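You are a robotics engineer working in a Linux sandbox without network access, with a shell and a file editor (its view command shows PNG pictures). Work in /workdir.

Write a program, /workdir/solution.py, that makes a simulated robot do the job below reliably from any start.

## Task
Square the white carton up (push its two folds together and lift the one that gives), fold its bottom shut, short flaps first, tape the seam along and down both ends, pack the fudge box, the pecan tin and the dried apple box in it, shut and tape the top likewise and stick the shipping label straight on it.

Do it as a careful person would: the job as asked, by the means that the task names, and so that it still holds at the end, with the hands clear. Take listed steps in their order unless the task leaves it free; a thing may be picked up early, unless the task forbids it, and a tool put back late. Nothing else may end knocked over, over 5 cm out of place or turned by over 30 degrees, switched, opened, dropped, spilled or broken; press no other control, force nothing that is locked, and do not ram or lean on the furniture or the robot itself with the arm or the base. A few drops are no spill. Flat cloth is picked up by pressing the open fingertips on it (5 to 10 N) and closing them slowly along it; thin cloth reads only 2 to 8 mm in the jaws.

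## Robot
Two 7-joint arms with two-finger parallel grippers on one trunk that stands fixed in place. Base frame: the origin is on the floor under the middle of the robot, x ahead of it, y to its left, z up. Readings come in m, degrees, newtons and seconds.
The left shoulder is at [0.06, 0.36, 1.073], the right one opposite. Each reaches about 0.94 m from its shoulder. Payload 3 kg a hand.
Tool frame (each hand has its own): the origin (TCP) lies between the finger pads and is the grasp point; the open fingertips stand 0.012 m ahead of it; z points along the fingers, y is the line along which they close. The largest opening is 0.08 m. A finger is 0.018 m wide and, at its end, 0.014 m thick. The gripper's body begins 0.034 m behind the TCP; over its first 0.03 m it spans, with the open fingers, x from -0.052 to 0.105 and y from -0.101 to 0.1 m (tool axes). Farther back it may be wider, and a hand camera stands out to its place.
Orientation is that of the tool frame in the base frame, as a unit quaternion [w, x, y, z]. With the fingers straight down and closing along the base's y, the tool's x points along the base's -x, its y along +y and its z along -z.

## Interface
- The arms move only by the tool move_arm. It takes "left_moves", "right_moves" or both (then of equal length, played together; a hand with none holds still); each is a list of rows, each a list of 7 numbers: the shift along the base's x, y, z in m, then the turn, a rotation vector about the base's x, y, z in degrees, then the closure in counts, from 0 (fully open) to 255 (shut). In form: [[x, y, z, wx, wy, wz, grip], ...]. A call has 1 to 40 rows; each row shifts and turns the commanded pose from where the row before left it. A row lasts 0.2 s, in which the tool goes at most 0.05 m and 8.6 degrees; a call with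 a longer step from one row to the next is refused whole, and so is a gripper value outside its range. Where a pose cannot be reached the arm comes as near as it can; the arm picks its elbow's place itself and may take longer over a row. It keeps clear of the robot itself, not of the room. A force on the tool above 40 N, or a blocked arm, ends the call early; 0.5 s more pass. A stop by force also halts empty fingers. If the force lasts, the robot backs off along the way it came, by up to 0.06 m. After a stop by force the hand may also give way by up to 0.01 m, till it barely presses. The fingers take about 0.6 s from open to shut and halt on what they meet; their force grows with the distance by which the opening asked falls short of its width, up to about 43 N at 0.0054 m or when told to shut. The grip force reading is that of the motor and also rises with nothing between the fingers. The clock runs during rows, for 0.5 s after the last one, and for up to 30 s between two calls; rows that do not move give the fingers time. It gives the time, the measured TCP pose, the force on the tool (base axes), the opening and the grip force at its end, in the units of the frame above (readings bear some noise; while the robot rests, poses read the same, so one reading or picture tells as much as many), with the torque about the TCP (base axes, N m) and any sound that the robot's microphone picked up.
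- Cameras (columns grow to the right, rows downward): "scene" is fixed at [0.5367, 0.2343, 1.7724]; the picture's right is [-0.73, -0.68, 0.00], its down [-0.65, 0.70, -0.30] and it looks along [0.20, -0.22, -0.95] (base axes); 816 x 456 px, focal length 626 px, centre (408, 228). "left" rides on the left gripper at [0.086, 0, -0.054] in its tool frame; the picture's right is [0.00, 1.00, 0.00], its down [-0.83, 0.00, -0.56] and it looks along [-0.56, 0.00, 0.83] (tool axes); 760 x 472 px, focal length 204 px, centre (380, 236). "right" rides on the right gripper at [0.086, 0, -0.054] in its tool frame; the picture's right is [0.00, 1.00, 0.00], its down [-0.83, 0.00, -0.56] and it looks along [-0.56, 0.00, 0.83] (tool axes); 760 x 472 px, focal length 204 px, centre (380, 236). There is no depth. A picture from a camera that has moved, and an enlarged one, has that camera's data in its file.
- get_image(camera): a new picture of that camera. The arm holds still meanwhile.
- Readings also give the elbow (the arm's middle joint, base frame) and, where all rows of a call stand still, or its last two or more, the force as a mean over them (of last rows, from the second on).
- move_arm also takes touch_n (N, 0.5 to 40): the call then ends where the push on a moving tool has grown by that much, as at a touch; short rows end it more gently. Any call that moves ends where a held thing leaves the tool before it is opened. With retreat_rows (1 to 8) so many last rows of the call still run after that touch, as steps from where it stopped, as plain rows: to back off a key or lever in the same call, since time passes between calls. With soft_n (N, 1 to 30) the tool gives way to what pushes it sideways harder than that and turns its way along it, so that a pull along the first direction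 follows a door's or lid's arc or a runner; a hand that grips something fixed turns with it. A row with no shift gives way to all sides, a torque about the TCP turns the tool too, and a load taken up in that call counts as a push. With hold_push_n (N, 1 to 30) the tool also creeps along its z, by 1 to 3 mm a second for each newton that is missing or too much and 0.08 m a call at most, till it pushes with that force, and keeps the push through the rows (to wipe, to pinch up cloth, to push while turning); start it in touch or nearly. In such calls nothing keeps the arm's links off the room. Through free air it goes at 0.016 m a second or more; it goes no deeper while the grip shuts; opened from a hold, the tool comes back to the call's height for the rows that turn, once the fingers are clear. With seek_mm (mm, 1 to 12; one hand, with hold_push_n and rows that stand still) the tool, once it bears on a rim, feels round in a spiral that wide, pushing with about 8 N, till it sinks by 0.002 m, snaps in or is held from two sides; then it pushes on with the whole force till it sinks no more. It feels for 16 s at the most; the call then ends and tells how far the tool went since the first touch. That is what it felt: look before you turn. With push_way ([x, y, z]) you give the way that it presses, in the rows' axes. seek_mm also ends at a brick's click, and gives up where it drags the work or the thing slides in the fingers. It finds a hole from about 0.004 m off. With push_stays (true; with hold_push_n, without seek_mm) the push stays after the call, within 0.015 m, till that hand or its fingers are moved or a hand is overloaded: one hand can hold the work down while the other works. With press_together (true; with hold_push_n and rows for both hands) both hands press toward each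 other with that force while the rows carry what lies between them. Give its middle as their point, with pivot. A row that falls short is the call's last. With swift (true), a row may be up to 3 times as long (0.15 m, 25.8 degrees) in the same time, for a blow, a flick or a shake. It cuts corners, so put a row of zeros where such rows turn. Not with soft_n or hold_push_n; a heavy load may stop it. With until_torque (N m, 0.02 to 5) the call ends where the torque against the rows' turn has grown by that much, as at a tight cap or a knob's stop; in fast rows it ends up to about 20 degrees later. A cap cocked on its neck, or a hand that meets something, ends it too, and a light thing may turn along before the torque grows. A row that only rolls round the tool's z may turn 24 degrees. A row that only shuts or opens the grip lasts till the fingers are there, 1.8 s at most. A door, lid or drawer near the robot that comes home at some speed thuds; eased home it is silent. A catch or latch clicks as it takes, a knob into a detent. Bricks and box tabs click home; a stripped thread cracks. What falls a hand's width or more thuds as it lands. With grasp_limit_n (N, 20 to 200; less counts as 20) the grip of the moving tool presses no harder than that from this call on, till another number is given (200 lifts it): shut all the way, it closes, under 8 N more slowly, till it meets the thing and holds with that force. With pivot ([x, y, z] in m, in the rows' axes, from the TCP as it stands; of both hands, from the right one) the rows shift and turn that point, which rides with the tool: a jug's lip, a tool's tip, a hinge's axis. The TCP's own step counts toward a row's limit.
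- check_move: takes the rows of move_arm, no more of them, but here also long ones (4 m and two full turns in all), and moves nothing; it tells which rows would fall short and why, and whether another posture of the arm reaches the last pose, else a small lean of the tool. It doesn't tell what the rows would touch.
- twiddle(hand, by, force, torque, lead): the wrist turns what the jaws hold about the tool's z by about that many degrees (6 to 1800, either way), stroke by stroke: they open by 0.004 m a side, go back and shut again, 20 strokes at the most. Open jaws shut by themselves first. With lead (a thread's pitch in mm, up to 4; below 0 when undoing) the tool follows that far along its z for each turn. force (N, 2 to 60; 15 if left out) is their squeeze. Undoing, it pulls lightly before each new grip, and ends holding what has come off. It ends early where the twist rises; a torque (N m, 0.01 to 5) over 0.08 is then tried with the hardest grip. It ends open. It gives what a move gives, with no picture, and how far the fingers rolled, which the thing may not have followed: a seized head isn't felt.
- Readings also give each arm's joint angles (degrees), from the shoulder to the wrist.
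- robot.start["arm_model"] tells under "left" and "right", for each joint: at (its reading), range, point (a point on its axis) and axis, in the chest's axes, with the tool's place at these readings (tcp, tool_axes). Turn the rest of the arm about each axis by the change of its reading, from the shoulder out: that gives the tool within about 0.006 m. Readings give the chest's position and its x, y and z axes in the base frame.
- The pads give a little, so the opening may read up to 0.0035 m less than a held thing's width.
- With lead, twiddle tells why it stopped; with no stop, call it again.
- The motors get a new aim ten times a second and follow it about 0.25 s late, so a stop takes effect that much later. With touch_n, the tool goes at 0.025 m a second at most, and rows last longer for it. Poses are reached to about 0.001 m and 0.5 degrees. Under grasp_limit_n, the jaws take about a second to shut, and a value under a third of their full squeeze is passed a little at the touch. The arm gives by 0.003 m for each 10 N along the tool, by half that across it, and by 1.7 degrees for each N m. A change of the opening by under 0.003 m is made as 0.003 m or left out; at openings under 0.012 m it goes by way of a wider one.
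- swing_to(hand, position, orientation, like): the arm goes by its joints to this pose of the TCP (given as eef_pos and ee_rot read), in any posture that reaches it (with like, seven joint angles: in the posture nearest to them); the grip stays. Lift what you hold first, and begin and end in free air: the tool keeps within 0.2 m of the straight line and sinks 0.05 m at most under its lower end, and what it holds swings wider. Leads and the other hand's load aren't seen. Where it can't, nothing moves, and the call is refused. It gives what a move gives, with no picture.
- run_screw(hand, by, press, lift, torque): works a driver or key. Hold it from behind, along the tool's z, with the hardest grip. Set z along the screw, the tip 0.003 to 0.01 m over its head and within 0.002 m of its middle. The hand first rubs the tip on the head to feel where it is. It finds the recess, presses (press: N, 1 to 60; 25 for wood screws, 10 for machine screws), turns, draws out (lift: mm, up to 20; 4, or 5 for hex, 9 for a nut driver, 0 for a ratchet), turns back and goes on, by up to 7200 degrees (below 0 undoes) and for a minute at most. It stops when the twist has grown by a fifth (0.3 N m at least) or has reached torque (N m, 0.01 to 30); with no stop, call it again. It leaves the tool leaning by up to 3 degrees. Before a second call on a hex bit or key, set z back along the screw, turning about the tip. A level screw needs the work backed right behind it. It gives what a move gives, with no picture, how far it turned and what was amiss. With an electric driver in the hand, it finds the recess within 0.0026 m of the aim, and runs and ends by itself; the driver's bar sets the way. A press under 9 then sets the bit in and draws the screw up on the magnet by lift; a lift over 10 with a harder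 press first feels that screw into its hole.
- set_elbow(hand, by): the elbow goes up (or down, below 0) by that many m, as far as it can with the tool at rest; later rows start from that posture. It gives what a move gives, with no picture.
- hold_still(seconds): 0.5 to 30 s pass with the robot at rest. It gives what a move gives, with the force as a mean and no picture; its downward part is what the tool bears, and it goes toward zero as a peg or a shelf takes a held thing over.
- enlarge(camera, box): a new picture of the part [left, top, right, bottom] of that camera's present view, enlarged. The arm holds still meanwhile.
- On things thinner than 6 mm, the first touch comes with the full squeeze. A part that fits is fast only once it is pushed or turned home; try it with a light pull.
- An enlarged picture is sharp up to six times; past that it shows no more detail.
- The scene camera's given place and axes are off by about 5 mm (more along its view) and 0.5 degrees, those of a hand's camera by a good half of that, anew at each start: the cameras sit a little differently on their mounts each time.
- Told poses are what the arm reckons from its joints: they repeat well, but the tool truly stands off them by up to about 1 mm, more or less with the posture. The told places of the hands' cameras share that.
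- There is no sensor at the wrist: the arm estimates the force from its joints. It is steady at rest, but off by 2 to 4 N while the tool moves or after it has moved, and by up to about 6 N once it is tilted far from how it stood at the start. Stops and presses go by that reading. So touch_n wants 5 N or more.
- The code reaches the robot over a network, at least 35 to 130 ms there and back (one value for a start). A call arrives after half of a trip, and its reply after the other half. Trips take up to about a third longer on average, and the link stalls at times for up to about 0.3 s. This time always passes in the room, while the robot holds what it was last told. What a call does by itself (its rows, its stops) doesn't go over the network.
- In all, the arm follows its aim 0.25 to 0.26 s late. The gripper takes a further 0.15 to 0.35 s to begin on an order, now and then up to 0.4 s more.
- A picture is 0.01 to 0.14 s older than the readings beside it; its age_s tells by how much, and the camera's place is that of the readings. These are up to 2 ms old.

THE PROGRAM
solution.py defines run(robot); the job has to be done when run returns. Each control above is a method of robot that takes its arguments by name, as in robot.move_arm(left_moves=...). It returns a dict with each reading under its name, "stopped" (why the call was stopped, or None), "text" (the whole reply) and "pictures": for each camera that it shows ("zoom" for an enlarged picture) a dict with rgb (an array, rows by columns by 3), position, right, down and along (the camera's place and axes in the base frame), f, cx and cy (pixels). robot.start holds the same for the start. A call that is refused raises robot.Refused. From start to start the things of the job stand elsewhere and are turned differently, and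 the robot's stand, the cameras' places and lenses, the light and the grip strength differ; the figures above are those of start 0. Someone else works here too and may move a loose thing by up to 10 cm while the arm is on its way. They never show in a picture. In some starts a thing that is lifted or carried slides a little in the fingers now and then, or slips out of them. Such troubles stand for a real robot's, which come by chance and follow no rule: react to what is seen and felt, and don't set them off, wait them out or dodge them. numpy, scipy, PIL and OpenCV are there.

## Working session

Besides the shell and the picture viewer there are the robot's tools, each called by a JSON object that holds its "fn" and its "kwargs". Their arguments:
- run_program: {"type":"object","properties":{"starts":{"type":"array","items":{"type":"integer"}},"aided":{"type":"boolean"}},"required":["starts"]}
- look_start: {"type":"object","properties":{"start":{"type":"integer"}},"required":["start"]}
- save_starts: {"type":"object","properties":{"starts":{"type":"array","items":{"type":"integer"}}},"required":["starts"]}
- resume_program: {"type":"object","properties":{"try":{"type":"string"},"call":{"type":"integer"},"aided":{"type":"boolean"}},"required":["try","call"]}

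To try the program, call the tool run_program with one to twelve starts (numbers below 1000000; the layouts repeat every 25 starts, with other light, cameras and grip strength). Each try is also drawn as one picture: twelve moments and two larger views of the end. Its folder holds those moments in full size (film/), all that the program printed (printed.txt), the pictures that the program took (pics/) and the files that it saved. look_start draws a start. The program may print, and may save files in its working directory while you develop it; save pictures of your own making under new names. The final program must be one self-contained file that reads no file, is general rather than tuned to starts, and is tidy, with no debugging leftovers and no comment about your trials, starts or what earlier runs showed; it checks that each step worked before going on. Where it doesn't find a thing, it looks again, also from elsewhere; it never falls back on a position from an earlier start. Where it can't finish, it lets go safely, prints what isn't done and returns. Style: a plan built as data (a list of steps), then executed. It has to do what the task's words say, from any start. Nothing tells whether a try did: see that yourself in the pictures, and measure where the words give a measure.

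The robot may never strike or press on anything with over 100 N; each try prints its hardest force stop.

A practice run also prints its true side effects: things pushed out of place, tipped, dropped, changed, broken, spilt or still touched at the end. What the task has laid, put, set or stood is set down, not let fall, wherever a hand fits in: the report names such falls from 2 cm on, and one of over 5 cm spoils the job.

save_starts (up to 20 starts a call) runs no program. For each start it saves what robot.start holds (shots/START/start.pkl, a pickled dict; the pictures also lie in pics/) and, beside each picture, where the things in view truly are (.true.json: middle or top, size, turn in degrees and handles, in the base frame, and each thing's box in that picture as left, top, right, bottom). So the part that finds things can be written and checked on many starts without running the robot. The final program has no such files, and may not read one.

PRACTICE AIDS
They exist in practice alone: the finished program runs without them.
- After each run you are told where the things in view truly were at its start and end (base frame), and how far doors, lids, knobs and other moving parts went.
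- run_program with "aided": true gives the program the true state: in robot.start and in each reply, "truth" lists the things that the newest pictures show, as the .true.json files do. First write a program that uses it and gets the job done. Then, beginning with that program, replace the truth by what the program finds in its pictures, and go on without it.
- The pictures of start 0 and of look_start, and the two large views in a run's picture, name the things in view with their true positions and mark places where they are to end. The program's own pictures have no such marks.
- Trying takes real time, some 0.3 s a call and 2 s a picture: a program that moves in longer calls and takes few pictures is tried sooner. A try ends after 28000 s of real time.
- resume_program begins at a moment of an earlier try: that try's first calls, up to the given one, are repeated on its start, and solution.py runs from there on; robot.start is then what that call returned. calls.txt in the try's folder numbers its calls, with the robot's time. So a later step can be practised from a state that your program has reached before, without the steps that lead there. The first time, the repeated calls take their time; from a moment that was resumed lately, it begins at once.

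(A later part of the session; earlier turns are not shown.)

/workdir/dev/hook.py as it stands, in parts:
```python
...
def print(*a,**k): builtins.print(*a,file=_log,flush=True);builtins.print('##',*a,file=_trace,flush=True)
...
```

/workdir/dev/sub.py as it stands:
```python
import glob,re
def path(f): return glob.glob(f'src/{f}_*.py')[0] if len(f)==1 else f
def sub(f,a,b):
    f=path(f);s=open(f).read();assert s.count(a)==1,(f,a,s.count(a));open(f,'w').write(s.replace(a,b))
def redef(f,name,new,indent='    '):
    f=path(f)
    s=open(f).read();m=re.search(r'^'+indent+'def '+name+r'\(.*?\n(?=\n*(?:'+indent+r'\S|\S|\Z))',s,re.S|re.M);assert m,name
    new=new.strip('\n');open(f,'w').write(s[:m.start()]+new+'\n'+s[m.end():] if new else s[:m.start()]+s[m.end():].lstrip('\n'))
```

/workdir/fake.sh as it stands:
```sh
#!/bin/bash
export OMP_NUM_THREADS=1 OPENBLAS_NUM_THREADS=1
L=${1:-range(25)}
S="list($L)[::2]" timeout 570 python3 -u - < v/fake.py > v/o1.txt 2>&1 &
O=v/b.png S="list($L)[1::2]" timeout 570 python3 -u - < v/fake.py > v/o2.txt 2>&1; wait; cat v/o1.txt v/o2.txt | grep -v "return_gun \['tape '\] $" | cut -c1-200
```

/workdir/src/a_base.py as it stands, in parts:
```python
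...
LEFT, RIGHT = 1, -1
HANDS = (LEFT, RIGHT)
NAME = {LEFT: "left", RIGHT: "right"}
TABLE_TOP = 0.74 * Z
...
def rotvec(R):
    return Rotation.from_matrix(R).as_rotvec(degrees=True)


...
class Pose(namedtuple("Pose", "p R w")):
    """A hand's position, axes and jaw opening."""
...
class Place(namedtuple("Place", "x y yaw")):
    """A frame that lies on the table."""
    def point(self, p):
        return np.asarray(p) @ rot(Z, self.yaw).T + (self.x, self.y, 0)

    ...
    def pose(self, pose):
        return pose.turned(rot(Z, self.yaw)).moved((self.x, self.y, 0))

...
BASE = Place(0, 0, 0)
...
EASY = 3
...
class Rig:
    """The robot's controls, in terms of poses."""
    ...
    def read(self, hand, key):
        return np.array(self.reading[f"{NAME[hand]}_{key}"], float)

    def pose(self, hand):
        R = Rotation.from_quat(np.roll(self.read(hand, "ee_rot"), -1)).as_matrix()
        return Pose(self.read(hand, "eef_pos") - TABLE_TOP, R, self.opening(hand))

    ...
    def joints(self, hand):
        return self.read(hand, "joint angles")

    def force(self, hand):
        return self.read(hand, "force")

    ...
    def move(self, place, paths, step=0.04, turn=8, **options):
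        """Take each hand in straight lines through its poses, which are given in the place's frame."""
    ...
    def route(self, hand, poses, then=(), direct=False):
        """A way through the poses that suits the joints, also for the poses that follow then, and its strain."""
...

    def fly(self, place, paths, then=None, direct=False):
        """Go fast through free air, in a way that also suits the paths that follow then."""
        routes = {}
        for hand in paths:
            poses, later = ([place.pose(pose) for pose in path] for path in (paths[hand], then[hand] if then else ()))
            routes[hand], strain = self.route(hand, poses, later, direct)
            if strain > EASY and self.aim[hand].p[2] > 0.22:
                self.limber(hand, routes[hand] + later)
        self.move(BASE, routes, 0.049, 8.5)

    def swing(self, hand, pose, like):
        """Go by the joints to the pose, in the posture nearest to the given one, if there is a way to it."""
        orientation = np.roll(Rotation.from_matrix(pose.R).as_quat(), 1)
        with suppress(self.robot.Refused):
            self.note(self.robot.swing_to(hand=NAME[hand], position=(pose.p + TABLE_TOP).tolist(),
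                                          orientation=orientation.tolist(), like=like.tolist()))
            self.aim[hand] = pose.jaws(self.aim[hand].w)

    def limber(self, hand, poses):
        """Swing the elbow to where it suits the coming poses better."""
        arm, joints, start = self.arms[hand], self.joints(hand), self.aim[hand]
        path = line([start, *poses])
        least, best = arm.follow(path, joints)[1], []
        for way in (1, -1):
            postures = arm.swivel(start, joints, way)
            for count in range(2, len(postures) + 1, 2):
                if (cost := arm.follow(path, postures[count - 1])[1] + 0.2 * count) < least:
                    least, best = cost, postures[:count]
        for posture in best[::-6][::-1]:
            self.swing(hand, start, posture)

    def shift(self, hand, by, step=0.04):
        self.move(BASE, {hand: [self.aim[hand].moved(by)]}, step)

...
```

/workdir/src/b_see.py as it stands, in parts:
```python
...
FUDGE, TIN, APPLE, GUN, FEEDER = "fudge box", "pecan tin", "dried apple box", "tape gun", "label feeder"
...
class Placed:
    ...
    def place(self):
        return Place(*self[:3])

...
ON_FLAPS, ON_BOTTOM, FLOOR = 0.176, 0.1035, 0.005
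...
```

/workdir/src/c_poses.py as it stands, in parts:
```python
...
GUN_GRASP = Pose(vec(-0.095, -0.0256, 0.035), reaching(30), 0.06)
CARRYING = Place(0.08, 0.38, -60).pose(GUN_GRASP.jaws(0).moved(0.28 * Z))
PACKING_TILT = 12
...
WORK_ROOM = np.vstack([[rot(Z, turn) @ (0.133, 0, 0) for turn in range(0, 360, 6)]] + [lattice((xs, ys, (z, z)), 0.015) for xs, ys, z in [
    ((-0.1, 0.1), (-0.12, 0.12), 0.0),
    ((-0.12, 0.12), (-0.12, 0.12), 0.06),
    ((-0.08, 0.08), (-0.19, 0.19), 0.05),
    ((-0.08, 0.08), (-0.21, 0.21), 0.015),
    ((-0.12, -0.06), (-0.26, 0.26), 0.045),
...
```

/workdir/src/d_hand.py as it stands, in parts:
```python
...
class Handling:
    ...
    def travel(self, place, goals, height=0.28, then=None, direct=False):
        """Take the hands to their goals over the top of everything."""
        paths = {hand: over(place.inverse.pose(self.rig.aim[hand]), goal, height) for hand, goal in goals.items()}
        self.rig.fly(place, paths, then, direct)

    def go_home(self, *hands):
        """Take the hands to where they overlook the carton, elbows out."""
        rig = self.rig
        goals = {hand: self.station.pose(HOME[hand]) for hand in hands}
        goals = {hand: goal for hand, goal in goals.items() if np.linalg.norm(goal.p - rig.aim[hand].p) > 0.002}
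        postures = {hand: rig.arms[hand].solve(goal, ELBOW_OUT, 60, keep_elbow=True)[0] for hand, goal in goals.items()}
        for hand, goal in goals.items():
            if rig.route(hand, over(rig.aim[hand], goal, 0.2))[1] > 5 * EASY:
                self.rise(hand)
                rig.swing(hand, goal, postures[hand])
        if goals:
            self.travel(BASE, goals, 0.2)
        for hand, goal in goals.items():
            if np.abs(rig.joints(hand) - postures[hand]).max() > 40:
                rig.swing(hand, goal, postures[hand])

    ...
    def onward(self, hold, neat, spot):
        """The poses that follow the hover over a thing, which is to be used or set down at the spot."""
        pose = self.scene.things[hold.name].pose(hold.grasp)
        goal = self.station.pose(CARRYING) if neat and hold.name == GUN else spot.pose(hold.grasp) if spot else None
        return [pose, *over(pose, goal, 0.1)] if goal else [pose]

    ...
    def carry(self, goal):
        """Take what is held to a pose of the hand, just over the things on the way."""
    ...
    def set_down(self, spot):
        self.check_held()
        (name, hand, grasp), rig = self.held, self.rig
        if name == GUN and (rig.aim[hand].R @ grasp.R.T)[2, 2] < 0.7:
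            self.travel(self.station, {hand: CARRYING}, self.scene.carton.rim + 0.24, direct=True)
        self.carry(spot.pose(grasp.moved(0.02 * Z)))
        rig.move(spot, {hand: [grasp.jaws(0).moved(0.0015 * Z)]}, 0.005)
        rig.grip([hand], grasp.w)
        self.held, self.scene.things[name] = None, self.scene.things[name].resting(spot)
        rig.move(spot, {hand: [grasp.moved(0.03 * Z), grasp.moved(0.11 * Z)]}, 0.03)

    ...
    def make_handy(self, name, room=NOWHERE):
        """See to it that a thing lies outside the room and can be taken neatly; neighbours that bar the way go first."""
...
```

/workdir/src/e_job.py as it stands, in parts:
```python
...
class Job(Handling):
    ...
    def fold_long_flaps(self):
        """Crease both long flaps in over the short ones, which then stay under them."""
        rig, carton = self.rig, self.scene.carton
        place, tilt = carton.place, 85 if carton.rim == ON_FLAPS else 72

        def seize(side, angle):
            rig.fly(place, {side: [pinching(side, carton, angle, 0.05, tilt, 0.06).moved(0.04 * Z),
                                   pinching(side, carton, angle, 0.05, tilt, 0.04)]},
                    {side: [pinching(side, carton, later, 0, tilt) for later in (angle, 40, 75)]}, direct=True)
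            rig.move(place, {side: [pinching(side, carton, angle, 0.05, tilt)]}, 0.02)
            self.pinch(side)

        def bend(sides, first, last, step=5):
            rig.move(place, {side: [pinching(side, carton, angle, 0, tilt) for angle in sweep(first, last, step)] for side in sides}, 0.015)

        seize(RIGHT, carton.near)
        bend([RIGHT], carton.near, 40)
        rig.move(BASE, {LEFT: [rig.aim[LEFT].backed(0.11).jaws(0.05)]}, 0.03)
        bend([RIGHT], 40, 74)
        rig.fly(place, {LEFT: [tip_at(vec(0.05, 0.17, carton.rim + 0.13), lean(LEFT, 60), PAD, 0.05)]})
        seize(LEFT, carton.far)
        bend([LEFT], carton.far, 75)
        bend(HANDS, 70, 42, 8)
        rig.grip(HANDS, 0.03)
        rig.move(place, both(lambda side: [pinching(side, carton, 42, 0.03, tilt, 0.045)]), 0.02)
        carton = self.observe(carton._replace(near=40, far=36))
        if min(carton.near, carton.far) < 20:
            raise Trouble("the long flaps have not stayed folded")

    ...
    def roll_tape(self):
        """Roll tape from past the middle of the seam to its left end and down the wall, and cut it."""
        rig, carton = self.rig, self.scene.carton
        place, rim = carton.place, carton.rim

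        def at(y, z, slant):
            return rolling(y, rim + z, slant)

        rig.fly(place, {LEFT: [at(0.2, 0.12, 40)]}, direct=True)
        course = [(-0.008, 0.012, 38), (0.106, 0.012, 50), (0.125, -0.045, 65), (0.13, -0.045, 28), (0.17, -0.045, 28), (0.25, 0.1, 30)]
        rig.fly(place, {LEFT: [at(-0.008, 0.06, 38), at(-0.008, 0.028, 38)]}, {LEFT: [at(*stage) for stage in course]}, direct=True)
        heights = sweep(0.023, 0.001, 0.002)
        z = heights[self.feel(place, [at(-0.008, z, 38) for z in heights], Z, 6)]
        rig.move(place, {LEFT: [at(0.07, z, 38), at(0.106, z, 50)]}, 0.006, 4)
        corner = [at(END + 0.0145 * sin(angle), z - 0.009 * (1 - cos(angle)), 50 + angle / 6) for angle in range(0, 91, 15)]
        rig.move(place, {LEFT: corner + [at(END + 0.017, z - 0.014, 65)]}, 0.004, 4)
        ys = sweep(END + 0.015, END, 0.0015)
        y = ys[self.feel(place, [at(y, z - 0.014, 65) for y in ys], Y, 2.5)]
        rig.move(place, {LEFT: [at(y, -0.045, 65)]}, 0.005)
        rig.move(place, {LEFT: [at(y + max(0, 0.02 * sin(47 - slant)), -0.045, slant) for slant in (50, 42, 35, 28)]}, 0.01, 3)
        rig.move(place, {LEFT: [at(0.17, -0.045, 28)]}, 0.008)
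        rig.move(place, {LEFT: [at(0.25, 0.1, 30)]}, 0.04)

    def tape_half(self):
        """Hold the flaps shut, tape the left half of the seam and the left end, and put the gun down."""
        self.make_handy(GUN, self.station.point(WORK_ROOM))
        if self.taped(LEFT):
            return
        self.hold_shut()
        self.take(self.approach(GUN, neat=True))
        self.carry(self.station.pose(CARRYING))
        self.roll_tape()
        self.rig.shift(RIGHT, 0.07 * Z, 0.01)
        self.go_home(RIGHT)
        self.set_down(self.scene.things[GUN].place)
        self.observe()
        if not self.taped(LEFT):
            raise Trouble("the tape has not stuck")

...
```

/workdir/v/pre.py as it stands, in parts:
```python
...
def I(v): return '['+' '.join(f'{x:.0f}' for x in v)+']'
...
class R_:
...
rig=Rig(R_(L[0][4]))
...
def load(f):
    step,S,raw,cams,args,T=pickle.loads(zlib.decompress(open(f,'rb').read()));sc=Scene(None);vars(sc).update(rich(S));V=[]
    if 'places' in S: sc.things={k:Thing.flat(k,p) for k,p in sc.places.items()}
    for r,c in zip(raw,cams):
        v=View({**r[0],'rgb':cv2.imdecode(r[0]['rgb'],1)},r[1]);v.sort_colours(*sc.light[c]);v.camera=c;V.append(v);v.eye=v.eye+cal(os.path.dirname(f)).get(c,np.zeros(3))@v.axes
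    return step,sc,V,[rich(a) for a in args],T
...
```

```bash
cd /workdir && cat > v/t2.py <<'E'
exec(open('v/pre.py').read())
E=[]
for f in sorted(glob.glob('runs/05[3-5]*/rows.pkl')):
    S,rows=pickle.load(open(f,'rb'));r=Rig(R_(S));aim=dict(r.aim)
    for n,(name,k,before,after) in enumerate(rows):
        r.reading=after
        for h in HANDS:
            if name!='move_arm':
                if k.get('hand')==NAME[h]: aim[h]=Pose(np.array(k['position'])-TABLE_TOP,Rotation.from_quat(np.roll(k['orientation'],-1)).as_matrix(),0)
                else: continue
            elif NAME[h]+'_moves' not in k: continue
            for x in k.get(NAME[h]+'_moves',[]): a=aim[h];aim[h]=Pose(a.p+x[:3],Rotation.from_rotvec(x[3:6],degrees=True).as_matrix()@a.R,0)
            p=r.pose(h);e=(np.linalg.norm(p.p-aim[h].p)*1000,np.linalg.norm(rotvec(p.R@aim[h].R.T)))
            if p.p[2]>.24:
                if e[0]>4 or e[1]>2: print(f,n,h,np.round(e,1),round(p.w,3),I(r.joints(h)),I(r.force(h)));aim[h]=p
                else: E.append((*e,abs(p.w-.022)<.002))
E=np.array(E)
for g in(0,1): print(np.percentile(E[E[:,2]==g,:2],[50,90,99,100],axis=0).T)
E
python3 - < v/t2.py | tail -22
cat > v/t1.py <<'E'
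exec(open('dev/sub.py').read())
redef('a','fly','''
    def fly(self, place, paths, then=None, direct=False):
        """Go fast through free air, in a way that also suits the paths that follow then."""
        later = {hand: [place.pose(pose) for pose in then[hand]] if then else [] for hand in paths}
        routes = {hand: self.route(hand, [place.pose(pose) for pose in path], later[hand], direct)[0] for hand, path in paths.items()}
        for hand in paths:
            self.limber(hand, routes[hand] + later[hand])
        self.move(BASE, routes, 0.049, 8.5)
        for hand in paths:
            self.limber(hand, later[hand])
''')
sub('a','''        """Swing the elbow to where it suits the coming poses better."""''','''        """If the coming poses would strain the arm and the hand is well clear, swing the elbow to where it suits them."""''')
sub('a','''        for way in (1, -1):
            postures = arm''','''        for way in (1, -1) if least > EASY and start.p[2] > 0.22 else ():
            postures = arm''')
sub('a','''    def limber(''','''    def settle(self, hand, posture):
        """Take the posture where the hand is, unless the arm nearly has it."""
        if np.abs(self.joints(hand) - posture).max() > 40:
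            self.swing(hand, self.aim[hand], posture)

    def limber(''')
sub('d','''        for hand, goal in goals.items():
            if np.abs(rig.joints(hand) - postures[hand]).max() > 40:
                rig.swing(hand, goal, postures[hand])
''','''        for hand in goals:
            rig.settle(hand, postures[hand])
''')
sub('c','CARRYING = Place(0.08, 0.38, -60)','CARRYING = Place(0.76, 0.5, -60)')
sub('d','goal = self.station.pose(CARRYING) if','goal = CARRYING if')
sub('d','self.travel(self.station, {hand: CARRYING}','self.travel(BASE, {hand: CARRYING}')
sub('e','''        self.carry(self.station.pose(CARRYING))
        self.roll_tape()
        self.rig.shift(RIGHT, 0.07 * Z, 0.01)
        self.go_home(RIGHT)
''','''        self.carry(CARRYING)
        posture = rig.joints(LEFT)
        self.roll_tape()
        rig.shift(RIGHT, 0.07 * Z, 0.01)
        self.go_home(RIGHT)
        rig.fly(BASE, {LEFT: [CARRYING]}, direct=True)
        rig.settle(LEFT, posture)
''')
sub('e','''        self.make_handy(GUN, self.station.point(WORK_ROOM))
        if''','''        rig = self.rig
        self.make_handy(GUN, self.station.point(WORK_ROOM))
        if''')
sub('e','''        rig.fly(place, {LEFT: [at(0.2, 0.12, 40)]}, direct=True)
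        course = [(-0.008, 0.012, 38), (0.106, 0.012, 50), (0.125, -0.045, 65), (0.13, -0.045, 28), (0.17, -0.045, 28), (0.25, 0.1, 30)]
        rig.fly(place, {LEFT: [at(-0.008, 0.06, 38), at(-0.008, 0.028, 38)]}, {LEFT: [at(*stage) for stage in course]}, direct=True)
''','''        course = [at(-0.008, 0.06, 38), at(-0.008, 0.028, 38), at(0.106, 0.012, 50), at(0.125, -0.045, 65), at(0.13, -0.045, 28), at(0.25, 0.1, 30)]
        rig.fly(place, {LEFT: [at(0.2, 0.12, 40)]}, {LEFT: course}, direct=True)
        rig.fly(place, {LEFT: course[:2]}, {LEFT: course[2:]}, direct=True)
''')
sub('e','''        rig.move(place, {LEFT: [at(0.25, 0.1, 30)]}, 0.04)''','''        rig.move(place, {LEFT: course[-1:]})''')
sub('e','''        rig.fly(place, {LEFT: course[:2]}, {LEFT: course[2:]}, direct=True)''','''        rig.move(place, {LEFT: course[:2]})''')
sub('e','''place, tilt = carton.place, 85 if carton.rim == ON_FLAPS else 72''','''place, tilt = carton.place, 85''')
E
python3 - < v/t1.py; sed -i 's/| grep -v "return_gun.* | cut/| grep -vE "(return_gun|clear_table) \\[[^{]*$" | cut/' fake.sh; ./fake.sh | awk '/station/{h=$0;next} /^   t /{next} {if(h)print h;h="";print}'
```

```text
runs/054_start10/rows.pkl 69 1 [56.9  8.9] 0.0 [34 33 -61 101 64 68 78] [-0 -2 -0]
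runs/054_start16/rows.pkl 10 1 [4.2 0.2] 0.078 [-20 33 3 88 58 91 56] [-0 -2 -0]
runs/054_start16/rows.pkl 21 1 [136.9   6.6] 0.078 [43 62 -84 98 89 66 119] [0 -1 -1]
runs/054_start20/rows.pkl 56 1 [39.2  6.3] 0.08 [-164 -72 92 82 106 142 41] [-0 -2 -1]
runs/054_start8/rows.pkl 64 1 [136.1   6.1] 0.079 [48 63 -83 98 90 65 119] [1 2 -2]
runs/055_start1/rows.pkl 194 -1 [246.8  46.4] 0.032 [3 13 18 113 -16 53 -102] [-1 -1 2]
runs/055_start12/rows.pkl 176 -1 [4.3 0.2] 0.08 [-10 4 33 123 -9 43 -152] [-1 1 3]
[[0.969 2.299 3.692 3.847]
 [0.229 0.375 0.489 0.507]]
[[1.099 1.935 2.765 2.955]
 [0.352 0.85  1.247 1.277]]
0 station [0.675 0.125 0.   ] D 0.783
   21 label  {'missr': [0.007, '[34 46 -26 119 0 -31 -66] 0.220', 'label:4']}
2 station [0.615 0.17  0.   ] D 0.767
   1 clear_table EXC Trouble("the dried apple box can't be reached")
8 station [0.67 0.13 0.  ] D 0.782
   21 label  {'jumpr': [35.559, '[-43 28 52 121 -76 -5 -48]', 'label:10']}
18 station [ 0.655  0.175 10.   ] D 0.8
   5 fold_long_flaps  {'missr': [0.008, '[16 50 8 86 90 81 117] 0.105', 'fold_long_flaps:18']}
20 station [  0.625   0.31  -10.   ] D 0.876
   11 spread_short_flaps  {'jumpr': [41.441, '[62 39 -22 86 45 42 117]', 'spread_short_flaps:4']}
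   12 spread_long_flaps  {'missl': [0.012, '[-30 88 48 27 15 113 99] -0.008', 'spread_long_flaps:14']}
   13 pack EXC Trouble("the fudge box can't be reached")
5 station [0.67  0.085 0.   ] D 0.755
   15 pack  {'jumpr': [38.913, '[-107 -9 103 133 28 40 110]', 'approach:9<pack:5']}
   21 label  {'missr': [0.007, '[43 48 -37 123 0 -31 -56] 0.239', 'label:4']}
11 station [0.69 0.14 0.  ] D 0.804
   2 square_up  {'missl': [0.004, '[-25 88 34 27 -5 86 60] -0.005', 'square_up:17']}
15 station [ 0.67  0.13 -5.  ] D 0.782
   21 label  {'missr': [0.131, '[-58 7 76 132 90 20 117] 0.327', 'label:2']}
23 station [0.685 0.1   5.   ] D 0.776
   21 label  {'jumpr': [58.193, '[-135 -5 162 137 20 -2 -109]', 'label:10'], 'missr': [0.038, '[-138 -38 162 92 81 59 -207] 0.135', 'label:10']}
```

```bash
cd /workdir && ls && wc -l src/*.py && cat mk.py && cat src/a_base.py
```

```text
__pycache__
brief.sh
dev
devk.py
devu.py
fake.sh
last.sh
lay.py
mk.py
mk.sh
mont.py
pics
runs
shots
solution.py
src
start0
tab.py
v
  396 src/a_base.py
  495 src/b_see.py
  171 src/c_poses.py
  234 src/d_hand.py
  417 src/e_job.py
   48 src/f_run.py
 1761 total
import sys,glob,pickle,base64,py_compile,os
cfg={k:eval(v) for k,v in(a.split('=') for a in sys.argv[1:] if '=' in a)}
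s=''.join(open(f).read() for f in sorted(glob.glob('src/*.py')))
if 'final' not in sys.argv:
    if 'run' in cfg:
        d=glob.glob(f"runs/{cfg['run']:03d}_start{cfg.get('s','*')}")[0];n,start,state=pickle.load(open(f"{d}/ck_{cfg['first']}.pkl",'rb'))
        cfg.update(call=n,start=base64.b64encode(pickle.dumps(start)),state=state);print('resume',os.path.basename(d),'call',n)
    s+='\nCFG='+repr(cfg)+'\n'+open('dev/truth.py').read()+(open('dev/extra.py').read() if 'extra' in sys.argv else '')+open('dev/hook.py').read()
open('solution.py','w').write(s);py_compile.compile('solution.py',doraise=True)
"""Square up a flat carton, shut and tape its bottom, pack it, shut and tape its top and label it.

Lengths are in metres and angles in degrees. Heights count from the table top. Each thing has its
own frame (a Place); in the carton's, x runs across it away from the robot and y along it to the left.
"""
import math
from collections import Counter, namedtuple
from contextlib import suppress
from functools import partial
from itertools import islice

import cv2
import numpy as np
from scipy.spatial.transform import Rotation

X, Y, Z = np.eye(3)
LEFT, RIGHT = 1, -1
HANDS = (LEFT, RIGHT)
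NAME = {LEFT: "left", RIGHT: "right"}
TABLE_TOP = 0.74 * Z


class Trouble(Exception):
    """A step did not go as it should."""


# ---------------------------------------------------------------- geometry

def cos(angle):
    return math.cos(math.radians(angle))


def sin(angle):
    return math.sin(math.radians(angle))


def wrap(angle, period=360):
    return (angle + period / 2) % period - period / 2


def bearing(v):
    return math.degrees(math.atan2(v[1], v[0]))


def vec(*values):
    return np.array(values, float)


def unit(v):
    return v / np.linalg.norm(v)


def rot(axis, angle):
    return cv2.Rodrigues(axis * math.radians(angle))[0]


def rotvec(R):
    return Rotation.from_matrix(R).as_rotvec(degrees=True)


def sweep(start, end, step):
    """Evenly spaced values from start to end, at most step apart."""
    return np.linspace(start, end, math.ceil(abs(end - start) / step) + 1)


def lean(side, angle):
    """Tool axes of a hand that leans out to that side from upright, its camera on the inside."""
    along = -Z * cos(angle) - side * Y * sin(angle)
    camera = Z * sin(angle) - side * Y * cos(angle)
    return np.column_stack([camera, np.cross(along, camera), along])


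def reaching(angle):
    """Tool axes of a hand that points along x by that angle from straight down, its camera ahead."""
    return rot(Z, -90) @ lean(RIGHT, angle)


def block(xs, ys, zs):
    return np.array([(x, y, z) for x in xs for y in ys for z in zs], float)


def lattice(sides, spacing):
    return block(*(sweep(*ends, spacing) for ends in sides))


def drum(x, y, radius, zs):
    return np.array([(x + radius * cos(a), y + radius * sin(a), z) for a in range(0, 360, 20) for z in zs])


class Pose(namedtuple("Pose", "p R w")):
    """A hand's position, axes and jaw opening."""

    def moved(self, shift):
        return Pose(self.p + shift, self.R, self.w)

    def turned(self, R):
        return Pose(R @ self.p, R @ self.R, self.w)

    def backed(self, distance):
        return self.moved(-distance * self.R[:, 2])

    def jaws(self, opening):
        return Pose(self.p, self.R, opening)


class Place(namedtuple("Place", "x y yaw")):
    """A frame that lies on the table."""

    def point(self, p):
        return np.asarray(p) @ rot(Z, self.yaw).T + (self.x, self.y, 0)

    def local(self, p):
        return (np.asarray(p) - (self.x, self.y, 0)) @ rot(Z, self.yaw)

    @property
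    def inverse(self):
        return Place(*self.local((0, 0, 0))[:2], -self.yaw)

    def pose(self, pose):
        return pose.turned(rot(Z, self.yaw)).moved((self.x, self.y, 0))

    def shifted(self, x, y, turn=0):
        return Place(*self.point((x, y, 0))[:2], self.yaw + turn)

    def toward(self, other, part):
        return Place(*(a + (b - a) * part for a, b in zip(self, other)))

    def distance(self, other):
        return math.hypot(self[0] - other[0], self[1] - other[1])


BASE = Place(0, 0, 0)


# ---------------------------------------------------------------- the robot

TIP, PAD, FINGER, OPEN = 0.0115, 0.009, 0.014, 0.08
HAND_BODY = [
    ((-0.022, 0.022), (-0.103, 0.103), (-0.11, -0.037)),
    ((-0.052, -0.028), (-0.016, 0.016), (-0.083, -0.048)),
    ((0.072, 0.112), (-0.016, 0.016), (-0.088, -0.052)),
    ((-0.042, 0.042), (-0.042, 0.042), (-0.29, -0.11)),
]
ELBOW_OUT = vec(-40, 40, 45, 105, 70, 60, 35)
EASY = 3
POSTURES = [ELBOW_OUT, vec(0, 45, 0, 85, 0, 50, -40), vec(0, 45, 0, 85, 0, 50, -160)]


def finger_blocks(opening):
    half = opening / 2
    return [((-PAD, PAD), (side * (half + inner), side * (half + outer)), zs) for side in (1, -1)
            for inner, outer, zs in ((0, FINGER, (-0.008, TIP)), (0.005, 0.025, (-0.04, -0.02)))]


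def tip_at(point, R, edge, opening):
    """The pose that puts the line x = edge of the fingertips at the point."""
    return Pose(point - R @ vec(edge, 0, TIP), R, opening)


def jacobian(tool, points, axes):
    return np.vstack([np.cross(axes, tool - points).T, 0.3 * axes.T])


class Arm:
    """An arm's kinematics."""

    def __init__(self, model, chest, chest_axes):
        turn = np.array(chest_axes, float).T
        self.zero = np.array(model["at"], float)
        self.low, self.high = np.array(model["range"], float).T + ((2,), (-2,))
        self.points = np.array(model["point"]) @ turn.T + chest
        self.axes = np.array([unit(turn @ axis) for axis in model["axis"]])
        self.tcp = turn @ model["tcp"] + chest
        self.tool = Rotation.from_matrix(turn @ np.array(model["tool_axes"]).T).as_matrix()
        self.shoulder = self.points[0]

    def forward(self, joints):
        """The tool's position and axes, and each joint's point and axis."""
        R, shift = np.eye(3), np.zeros(3)
        points, axes = np.empty((2, 7, 3))
        for i, angle in enumerate(joints - self.zero):
            points[i], axes[i] = R @ self.points[i] + shift, R @ self.axes[i]
            R = R @ rot(self.axes[i], angle)
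            shift = points[i] - R @ self.points[i]
        return R @ self.tcp + shift, R @ self.tool, points, axes

    def solve(self, pose, joints, rounds=25, keep_elbow=False):
        """Joint angles near the given ones that reach the pose, and by how much they miss it."""
        joints = np.array(joints, float)
        for _ in range(rounds):
            p, R, points, axes = self.forward(joints)
            error = np.r_[pose.p - p, 0.3 * cv2.Rodrigues(pose.R @ R.T)[0].ravel()]
            miss = np.linalg.norm(error)
            if miss < 3e-4:
                break
            error *= min(1, 0.08 / miss)
            rates = jacobian(p, points, axes)
            rates[:, 2] *= not keep_elbow
            for _ in range(2):
                change = rates.T @ np.linalg.solve(rates @ rates.T + 4e-4 * np.eye(6), error)
                stuck = np.where(change < 0, joints <= self.low, joints >= self.high)
                if not stuck.any():
                    break
                rates[:, stuck] = 0
            joints = np.clip(joints + np.degrees(change), self.low, self.high)
        return joints, miss

    def margin(self, joints):
        return np.minimum(joints - self.low, self.high - joints).min()

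    def follow(self, poses, joints):
        """The joint angles after tracking the poses, and the strain of that: over EASY the arm may fall short."""
        strain = 0
        for pose in poses:
            reached, miss = self.solve(pose, joints)
            leap, margin = np.abs(reached - joints).max(), self.margin(reached)
            strain = max(strain, 2000 * max(0, miss - 0.0005) + 0.1 * max(0, leap - 25) + 0.15 * max(0, 15 - margin))
            joints = reached
        return joints, strain

    def swivel(self, pose, joints, way):
        """The postures for the pose that follow one another as the elbow swings one way."""
        postures, heading = [], way * np.eye(7)[2]
        for _ in range(12):
            p, _, points, axes = self.forward(joints)
            idle = np.linalg.svd(jacobian(p, points, axes))[2][-1]
            heading = idle * np.sign(idle @ heading)
            joints, miss = self.solve(pose, np.clip(joints + 15 * heading, self.low, self.high))
            if miss > 0.001 or abs(joints[0]) > 115:
                break
            postures.append(joints)
        return postures

    def reaches(self, pose):
        """Whether some posture takes the pose well within the joints' ranges."""
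        found = (self.solve(pose, start, 50) for start in POSTURES)
        return self.slack(pose) > 0.004 and any(miss < 0.001 and self.margin(joints) > 6 for joints, miss in found)

    def slack(self, pose):
        """How much farther the arm could stretch at this pose."""
        to_shoulder = (self.shoulder - pose.backed(0.21).p) @ pose.R
        return 0.718 - math.hypot(math.hypot(*to_shoulder[:2]) - 0.088, to_shoulder[2])


def between(start, end, long_way=False):
    """Poses that tip the tool over by the shortest way and roll it the short or the long way round."""
    axis = np.cross(start.R[:, 2], end.R[:, 2])
    tilt = math.degrees(math.atan2(np.linalg.norm(axis), start.R[:, 2] @ end.R[:, 2]))
    axis = unit(axis) if tilt > 1e-3 else X
    roll = rotvec((rot(axis, tilt) @ start.R).T @ end.R)[2]
    roll -= 360 * np.sign(roll) * long_way
    count = int(max(np.linalg.norm(end.p - start.p) / 0.045, math.hypot(tilt, roll) / 8.3)) + 1
    return [Pose(start.p + (end.p - start.p) * part, rot(axis, tilt * part) @ start.R @ rot(Z, roll * part), end.w)
            for part in np.arange(1, count + 1) / count]


def line(poses):
    return [pose for start, end in zip(poses, poses[1:]) for pose in between(start, end)]


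def over(start, goal, height=0.28):
    """The corners of a way to the goal that keeps at least so high."""
    return [pose.moved(Z * (height - pose.p[2])) for pose in (start, goal) if pose.p[2] < height - 0.01] + [goal]


class Rig:
    """The robot's controls, in terms of poses."""

    def __init__(self, robot):
        self.robot, self.reading = robot, robot.start
        chest = np.array(robot.start["chest position"]) - TABLE_TOP
        self.arms = {h: Arm(robot.start["arm_model"][NAME[h]], chest, robot.start["chest axes"]) for h in HANDS}
        self.aim = {h: self.pose(h) for h in HANDS}

    def read(self, hand, key):
        return np.array(self.reading[f"{NAME[hand]}_{key}"], float)

    def pose(self, hand):
        R = Rotation.from_quat(np.roll(self.read(hand, "ee_rot"), -1)).as_matrix()
        return Pose(self.read(hand, "eef_pos") - TABLE_TOP, R, self.opening(hand))

    def opening(self, hand):
        return float(self.read(hand, "gripper_width"))

    def joints(self, hand):
        return self.read(hand, "joint angles")

    def force(self, hand):
        return self.read(hand, "force")

    def give(self, hand):
        """How far the hand is held off its aim."""
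        return self.pose(hand).p - self.aim[hand].p

    def resync(self, hands):
        for hand in hands:
            self.aim[hand] = self.pose(hand).jaws(self.aim[hand].w)

    def note(self, reading):
        self.reading = reading
        if reading["stopped"]:
            self.resync(HANDS)
            raise Trouble(f"a move was stopped ({reading['stopped']})")

    def move(self, place, paths, step=0.04, turn=8, **options):
        """Take each hand in straight lines through its poses, which are given in the place's frame."""
        rows = {hand: [] for hand in paths}
        for i in range(max(map(len, paths.values()))):
            legs = {}
            for hand, path in paths.items():
                start, end = self.aim[hand], place.pose(path[min(i, len(path) - 1)])
                legs[hand], self.aim[hand] = np.r_[end.p - start.p, rotvec(end.R @ start.R.T)], end
            count = max(math.ceil(max(np.linalg.norm(leg[:3]) / step, np.linalg.norm(leg[3:]) / turn, 1) - 1e-6)
                        for leg in legs.values())
            for hand, leg in legs.items():
                closure = float(np.clip(255 * (1 - self.aim[hand].w / OPEN), 0, 255))
                rows[hand] += [(leg / count).tolist() + [closure]] * count
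        for first in range(0, max(map(len, rows.values())), 40):
            moves = {f"{NAME[hand]}_moves": rows[hand][first:first + 40] for hand in paths}
            self.note(self.robot.move_arm(**moves, **options))
        short = [hand for hand in paths if np.linalg.norm(self.give(hand)) > 0.025]
        if short:
            self.resync(short)
            raise Trouble(f"the {NAME[short[0]]} hand fell short of its aim")

    def route(self, hand, poses, then=(), direct=False):
        """A way through the poses that suits the joints, also for the poses that follow then, and its strain."""
        legs = list(zip([self.aim[hand], *poses], poses))
        turning = np.argmax([np.linalg.norm(rotvec(end.R @ start.R.T)) for start, end in legs])
        choices = []
        for long_way in (False, True):
            path = [pose for index, leg in enumerate(legs) for pose in between(*leg, long_way and index == turning)]
            joints, strain = self.arms[hand].follow(path + line([poses[-1], *then]), self.joints(hand))
            choices.append((strain + 2.5 * long_way + 0.3 * max(0, abs(joints[6] + 45) - 150), long_way, path, strain))
            if direct or choices[0][0] < 2.5:
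                break
        return min(choices)[2:]

    def fly(self, place, paths, then=None, direct=False):
        """Go fast through free air, in a way that also suits the paths that follow then."""
        later = {hand: [place.pose(pose) for pose in then[hand]] if then else [] for hand in paths}
        routes = {hand: self.route(hand, [place.pose(pose) for pose in path], later[hand], direct)[0] for hand, path in paths.items()}
        for hand in paths:
            self.limber(hand, routes[hand] + later[hand])
        self.move(BASE, routes, 0.049, 8.5)
        for hand in paths:
            self.limber(hand, later[hand])

    def swing(self, hand, pose, like):
        """Go by the joints to the pose, in the posture nearest to the given one, if there is a way to it."""
        orientation = np.roll(Rotation.from_matrix(pose.R).as_quat(), 1)
        with suppress(self.robot.Refused):
            self.note(self.robot.swing_to(hand=NAME[hand], position=(pose.p + TABLE_TOP).tolist(),
                                          orientation=orientation.tolist(), like=like.tolist()))
            self.aim[hand] = pose.jaws(self.aim[hand].w)

    def settle(self, hand, posture):
        """Take the posture where the hand is, unless the arm nearly has it."""
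        if np.abs(self.joints(hand) - posture).max() > 40:
            self.swing(hand, self.aim[hand], posture)

    def limber(self, hand, poses):
        """If the coming poses would strain the arm and the hand is well clear, swing the elbow to where it suits them."""
        arm, joints, start = self.arms[hand], self.joints(hand), self.aim[hand]
        path = line([start, *poses])
        least, best = arm.follow(path, joints)[1], []
        for way in (1, -1) if least > EASY and start.p[2] > 0.22 else ():
            postures = arm.swivel(start, joints, way)
            for count in range(2, len(postures) + 1, 2):
                if (cost := arm.follow(path, postures[count - 1])[1] + 0.2 * count) < least:
                    least, best = cost, postures[:count]
        for posture in best[::-6][::-1]:
            self.swing(hand, start, posture)

    def shift(self, hand, by, step=0.04):
        self.move(BASE, {hand: [self.aim[hand].moved(by)]}, step)

    def grip(self, hands, opening, **options):
        self.move(BASE, {hand: [self.aim[hand].jaws(opening)] for hand in hands}, **options)

    def solids(self, camera):
        """The parts of the robot that may stand in the view of a hand's camera."""
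        parts = []
        for hand in HANDS:
            pose, joints = self.pose(hand), self.arms[hand].forward(self.joints(hand))[2]
            fingers = [block(*sides) for sides in finger_blocks(pose.w)]
            near = [np.vstack(fingers[:2]), np.vstack(fingers[2:])]
            if hand != camera:
                near += [block(*sides) for sides in HAND_BODY]
                bulk = block(*[(-0.06, 0.06)] * 3)
                parts.append(np.vstack([joints[3] + bulk, joints[5] + bulk]))
            parts += [points @ pose.R.T + pose.p for points in near]
        return parts

    def picture(self, hand):
        return self.robot.get_image(camera=NAME[hand])["pictures"][NAME[hand]]
```

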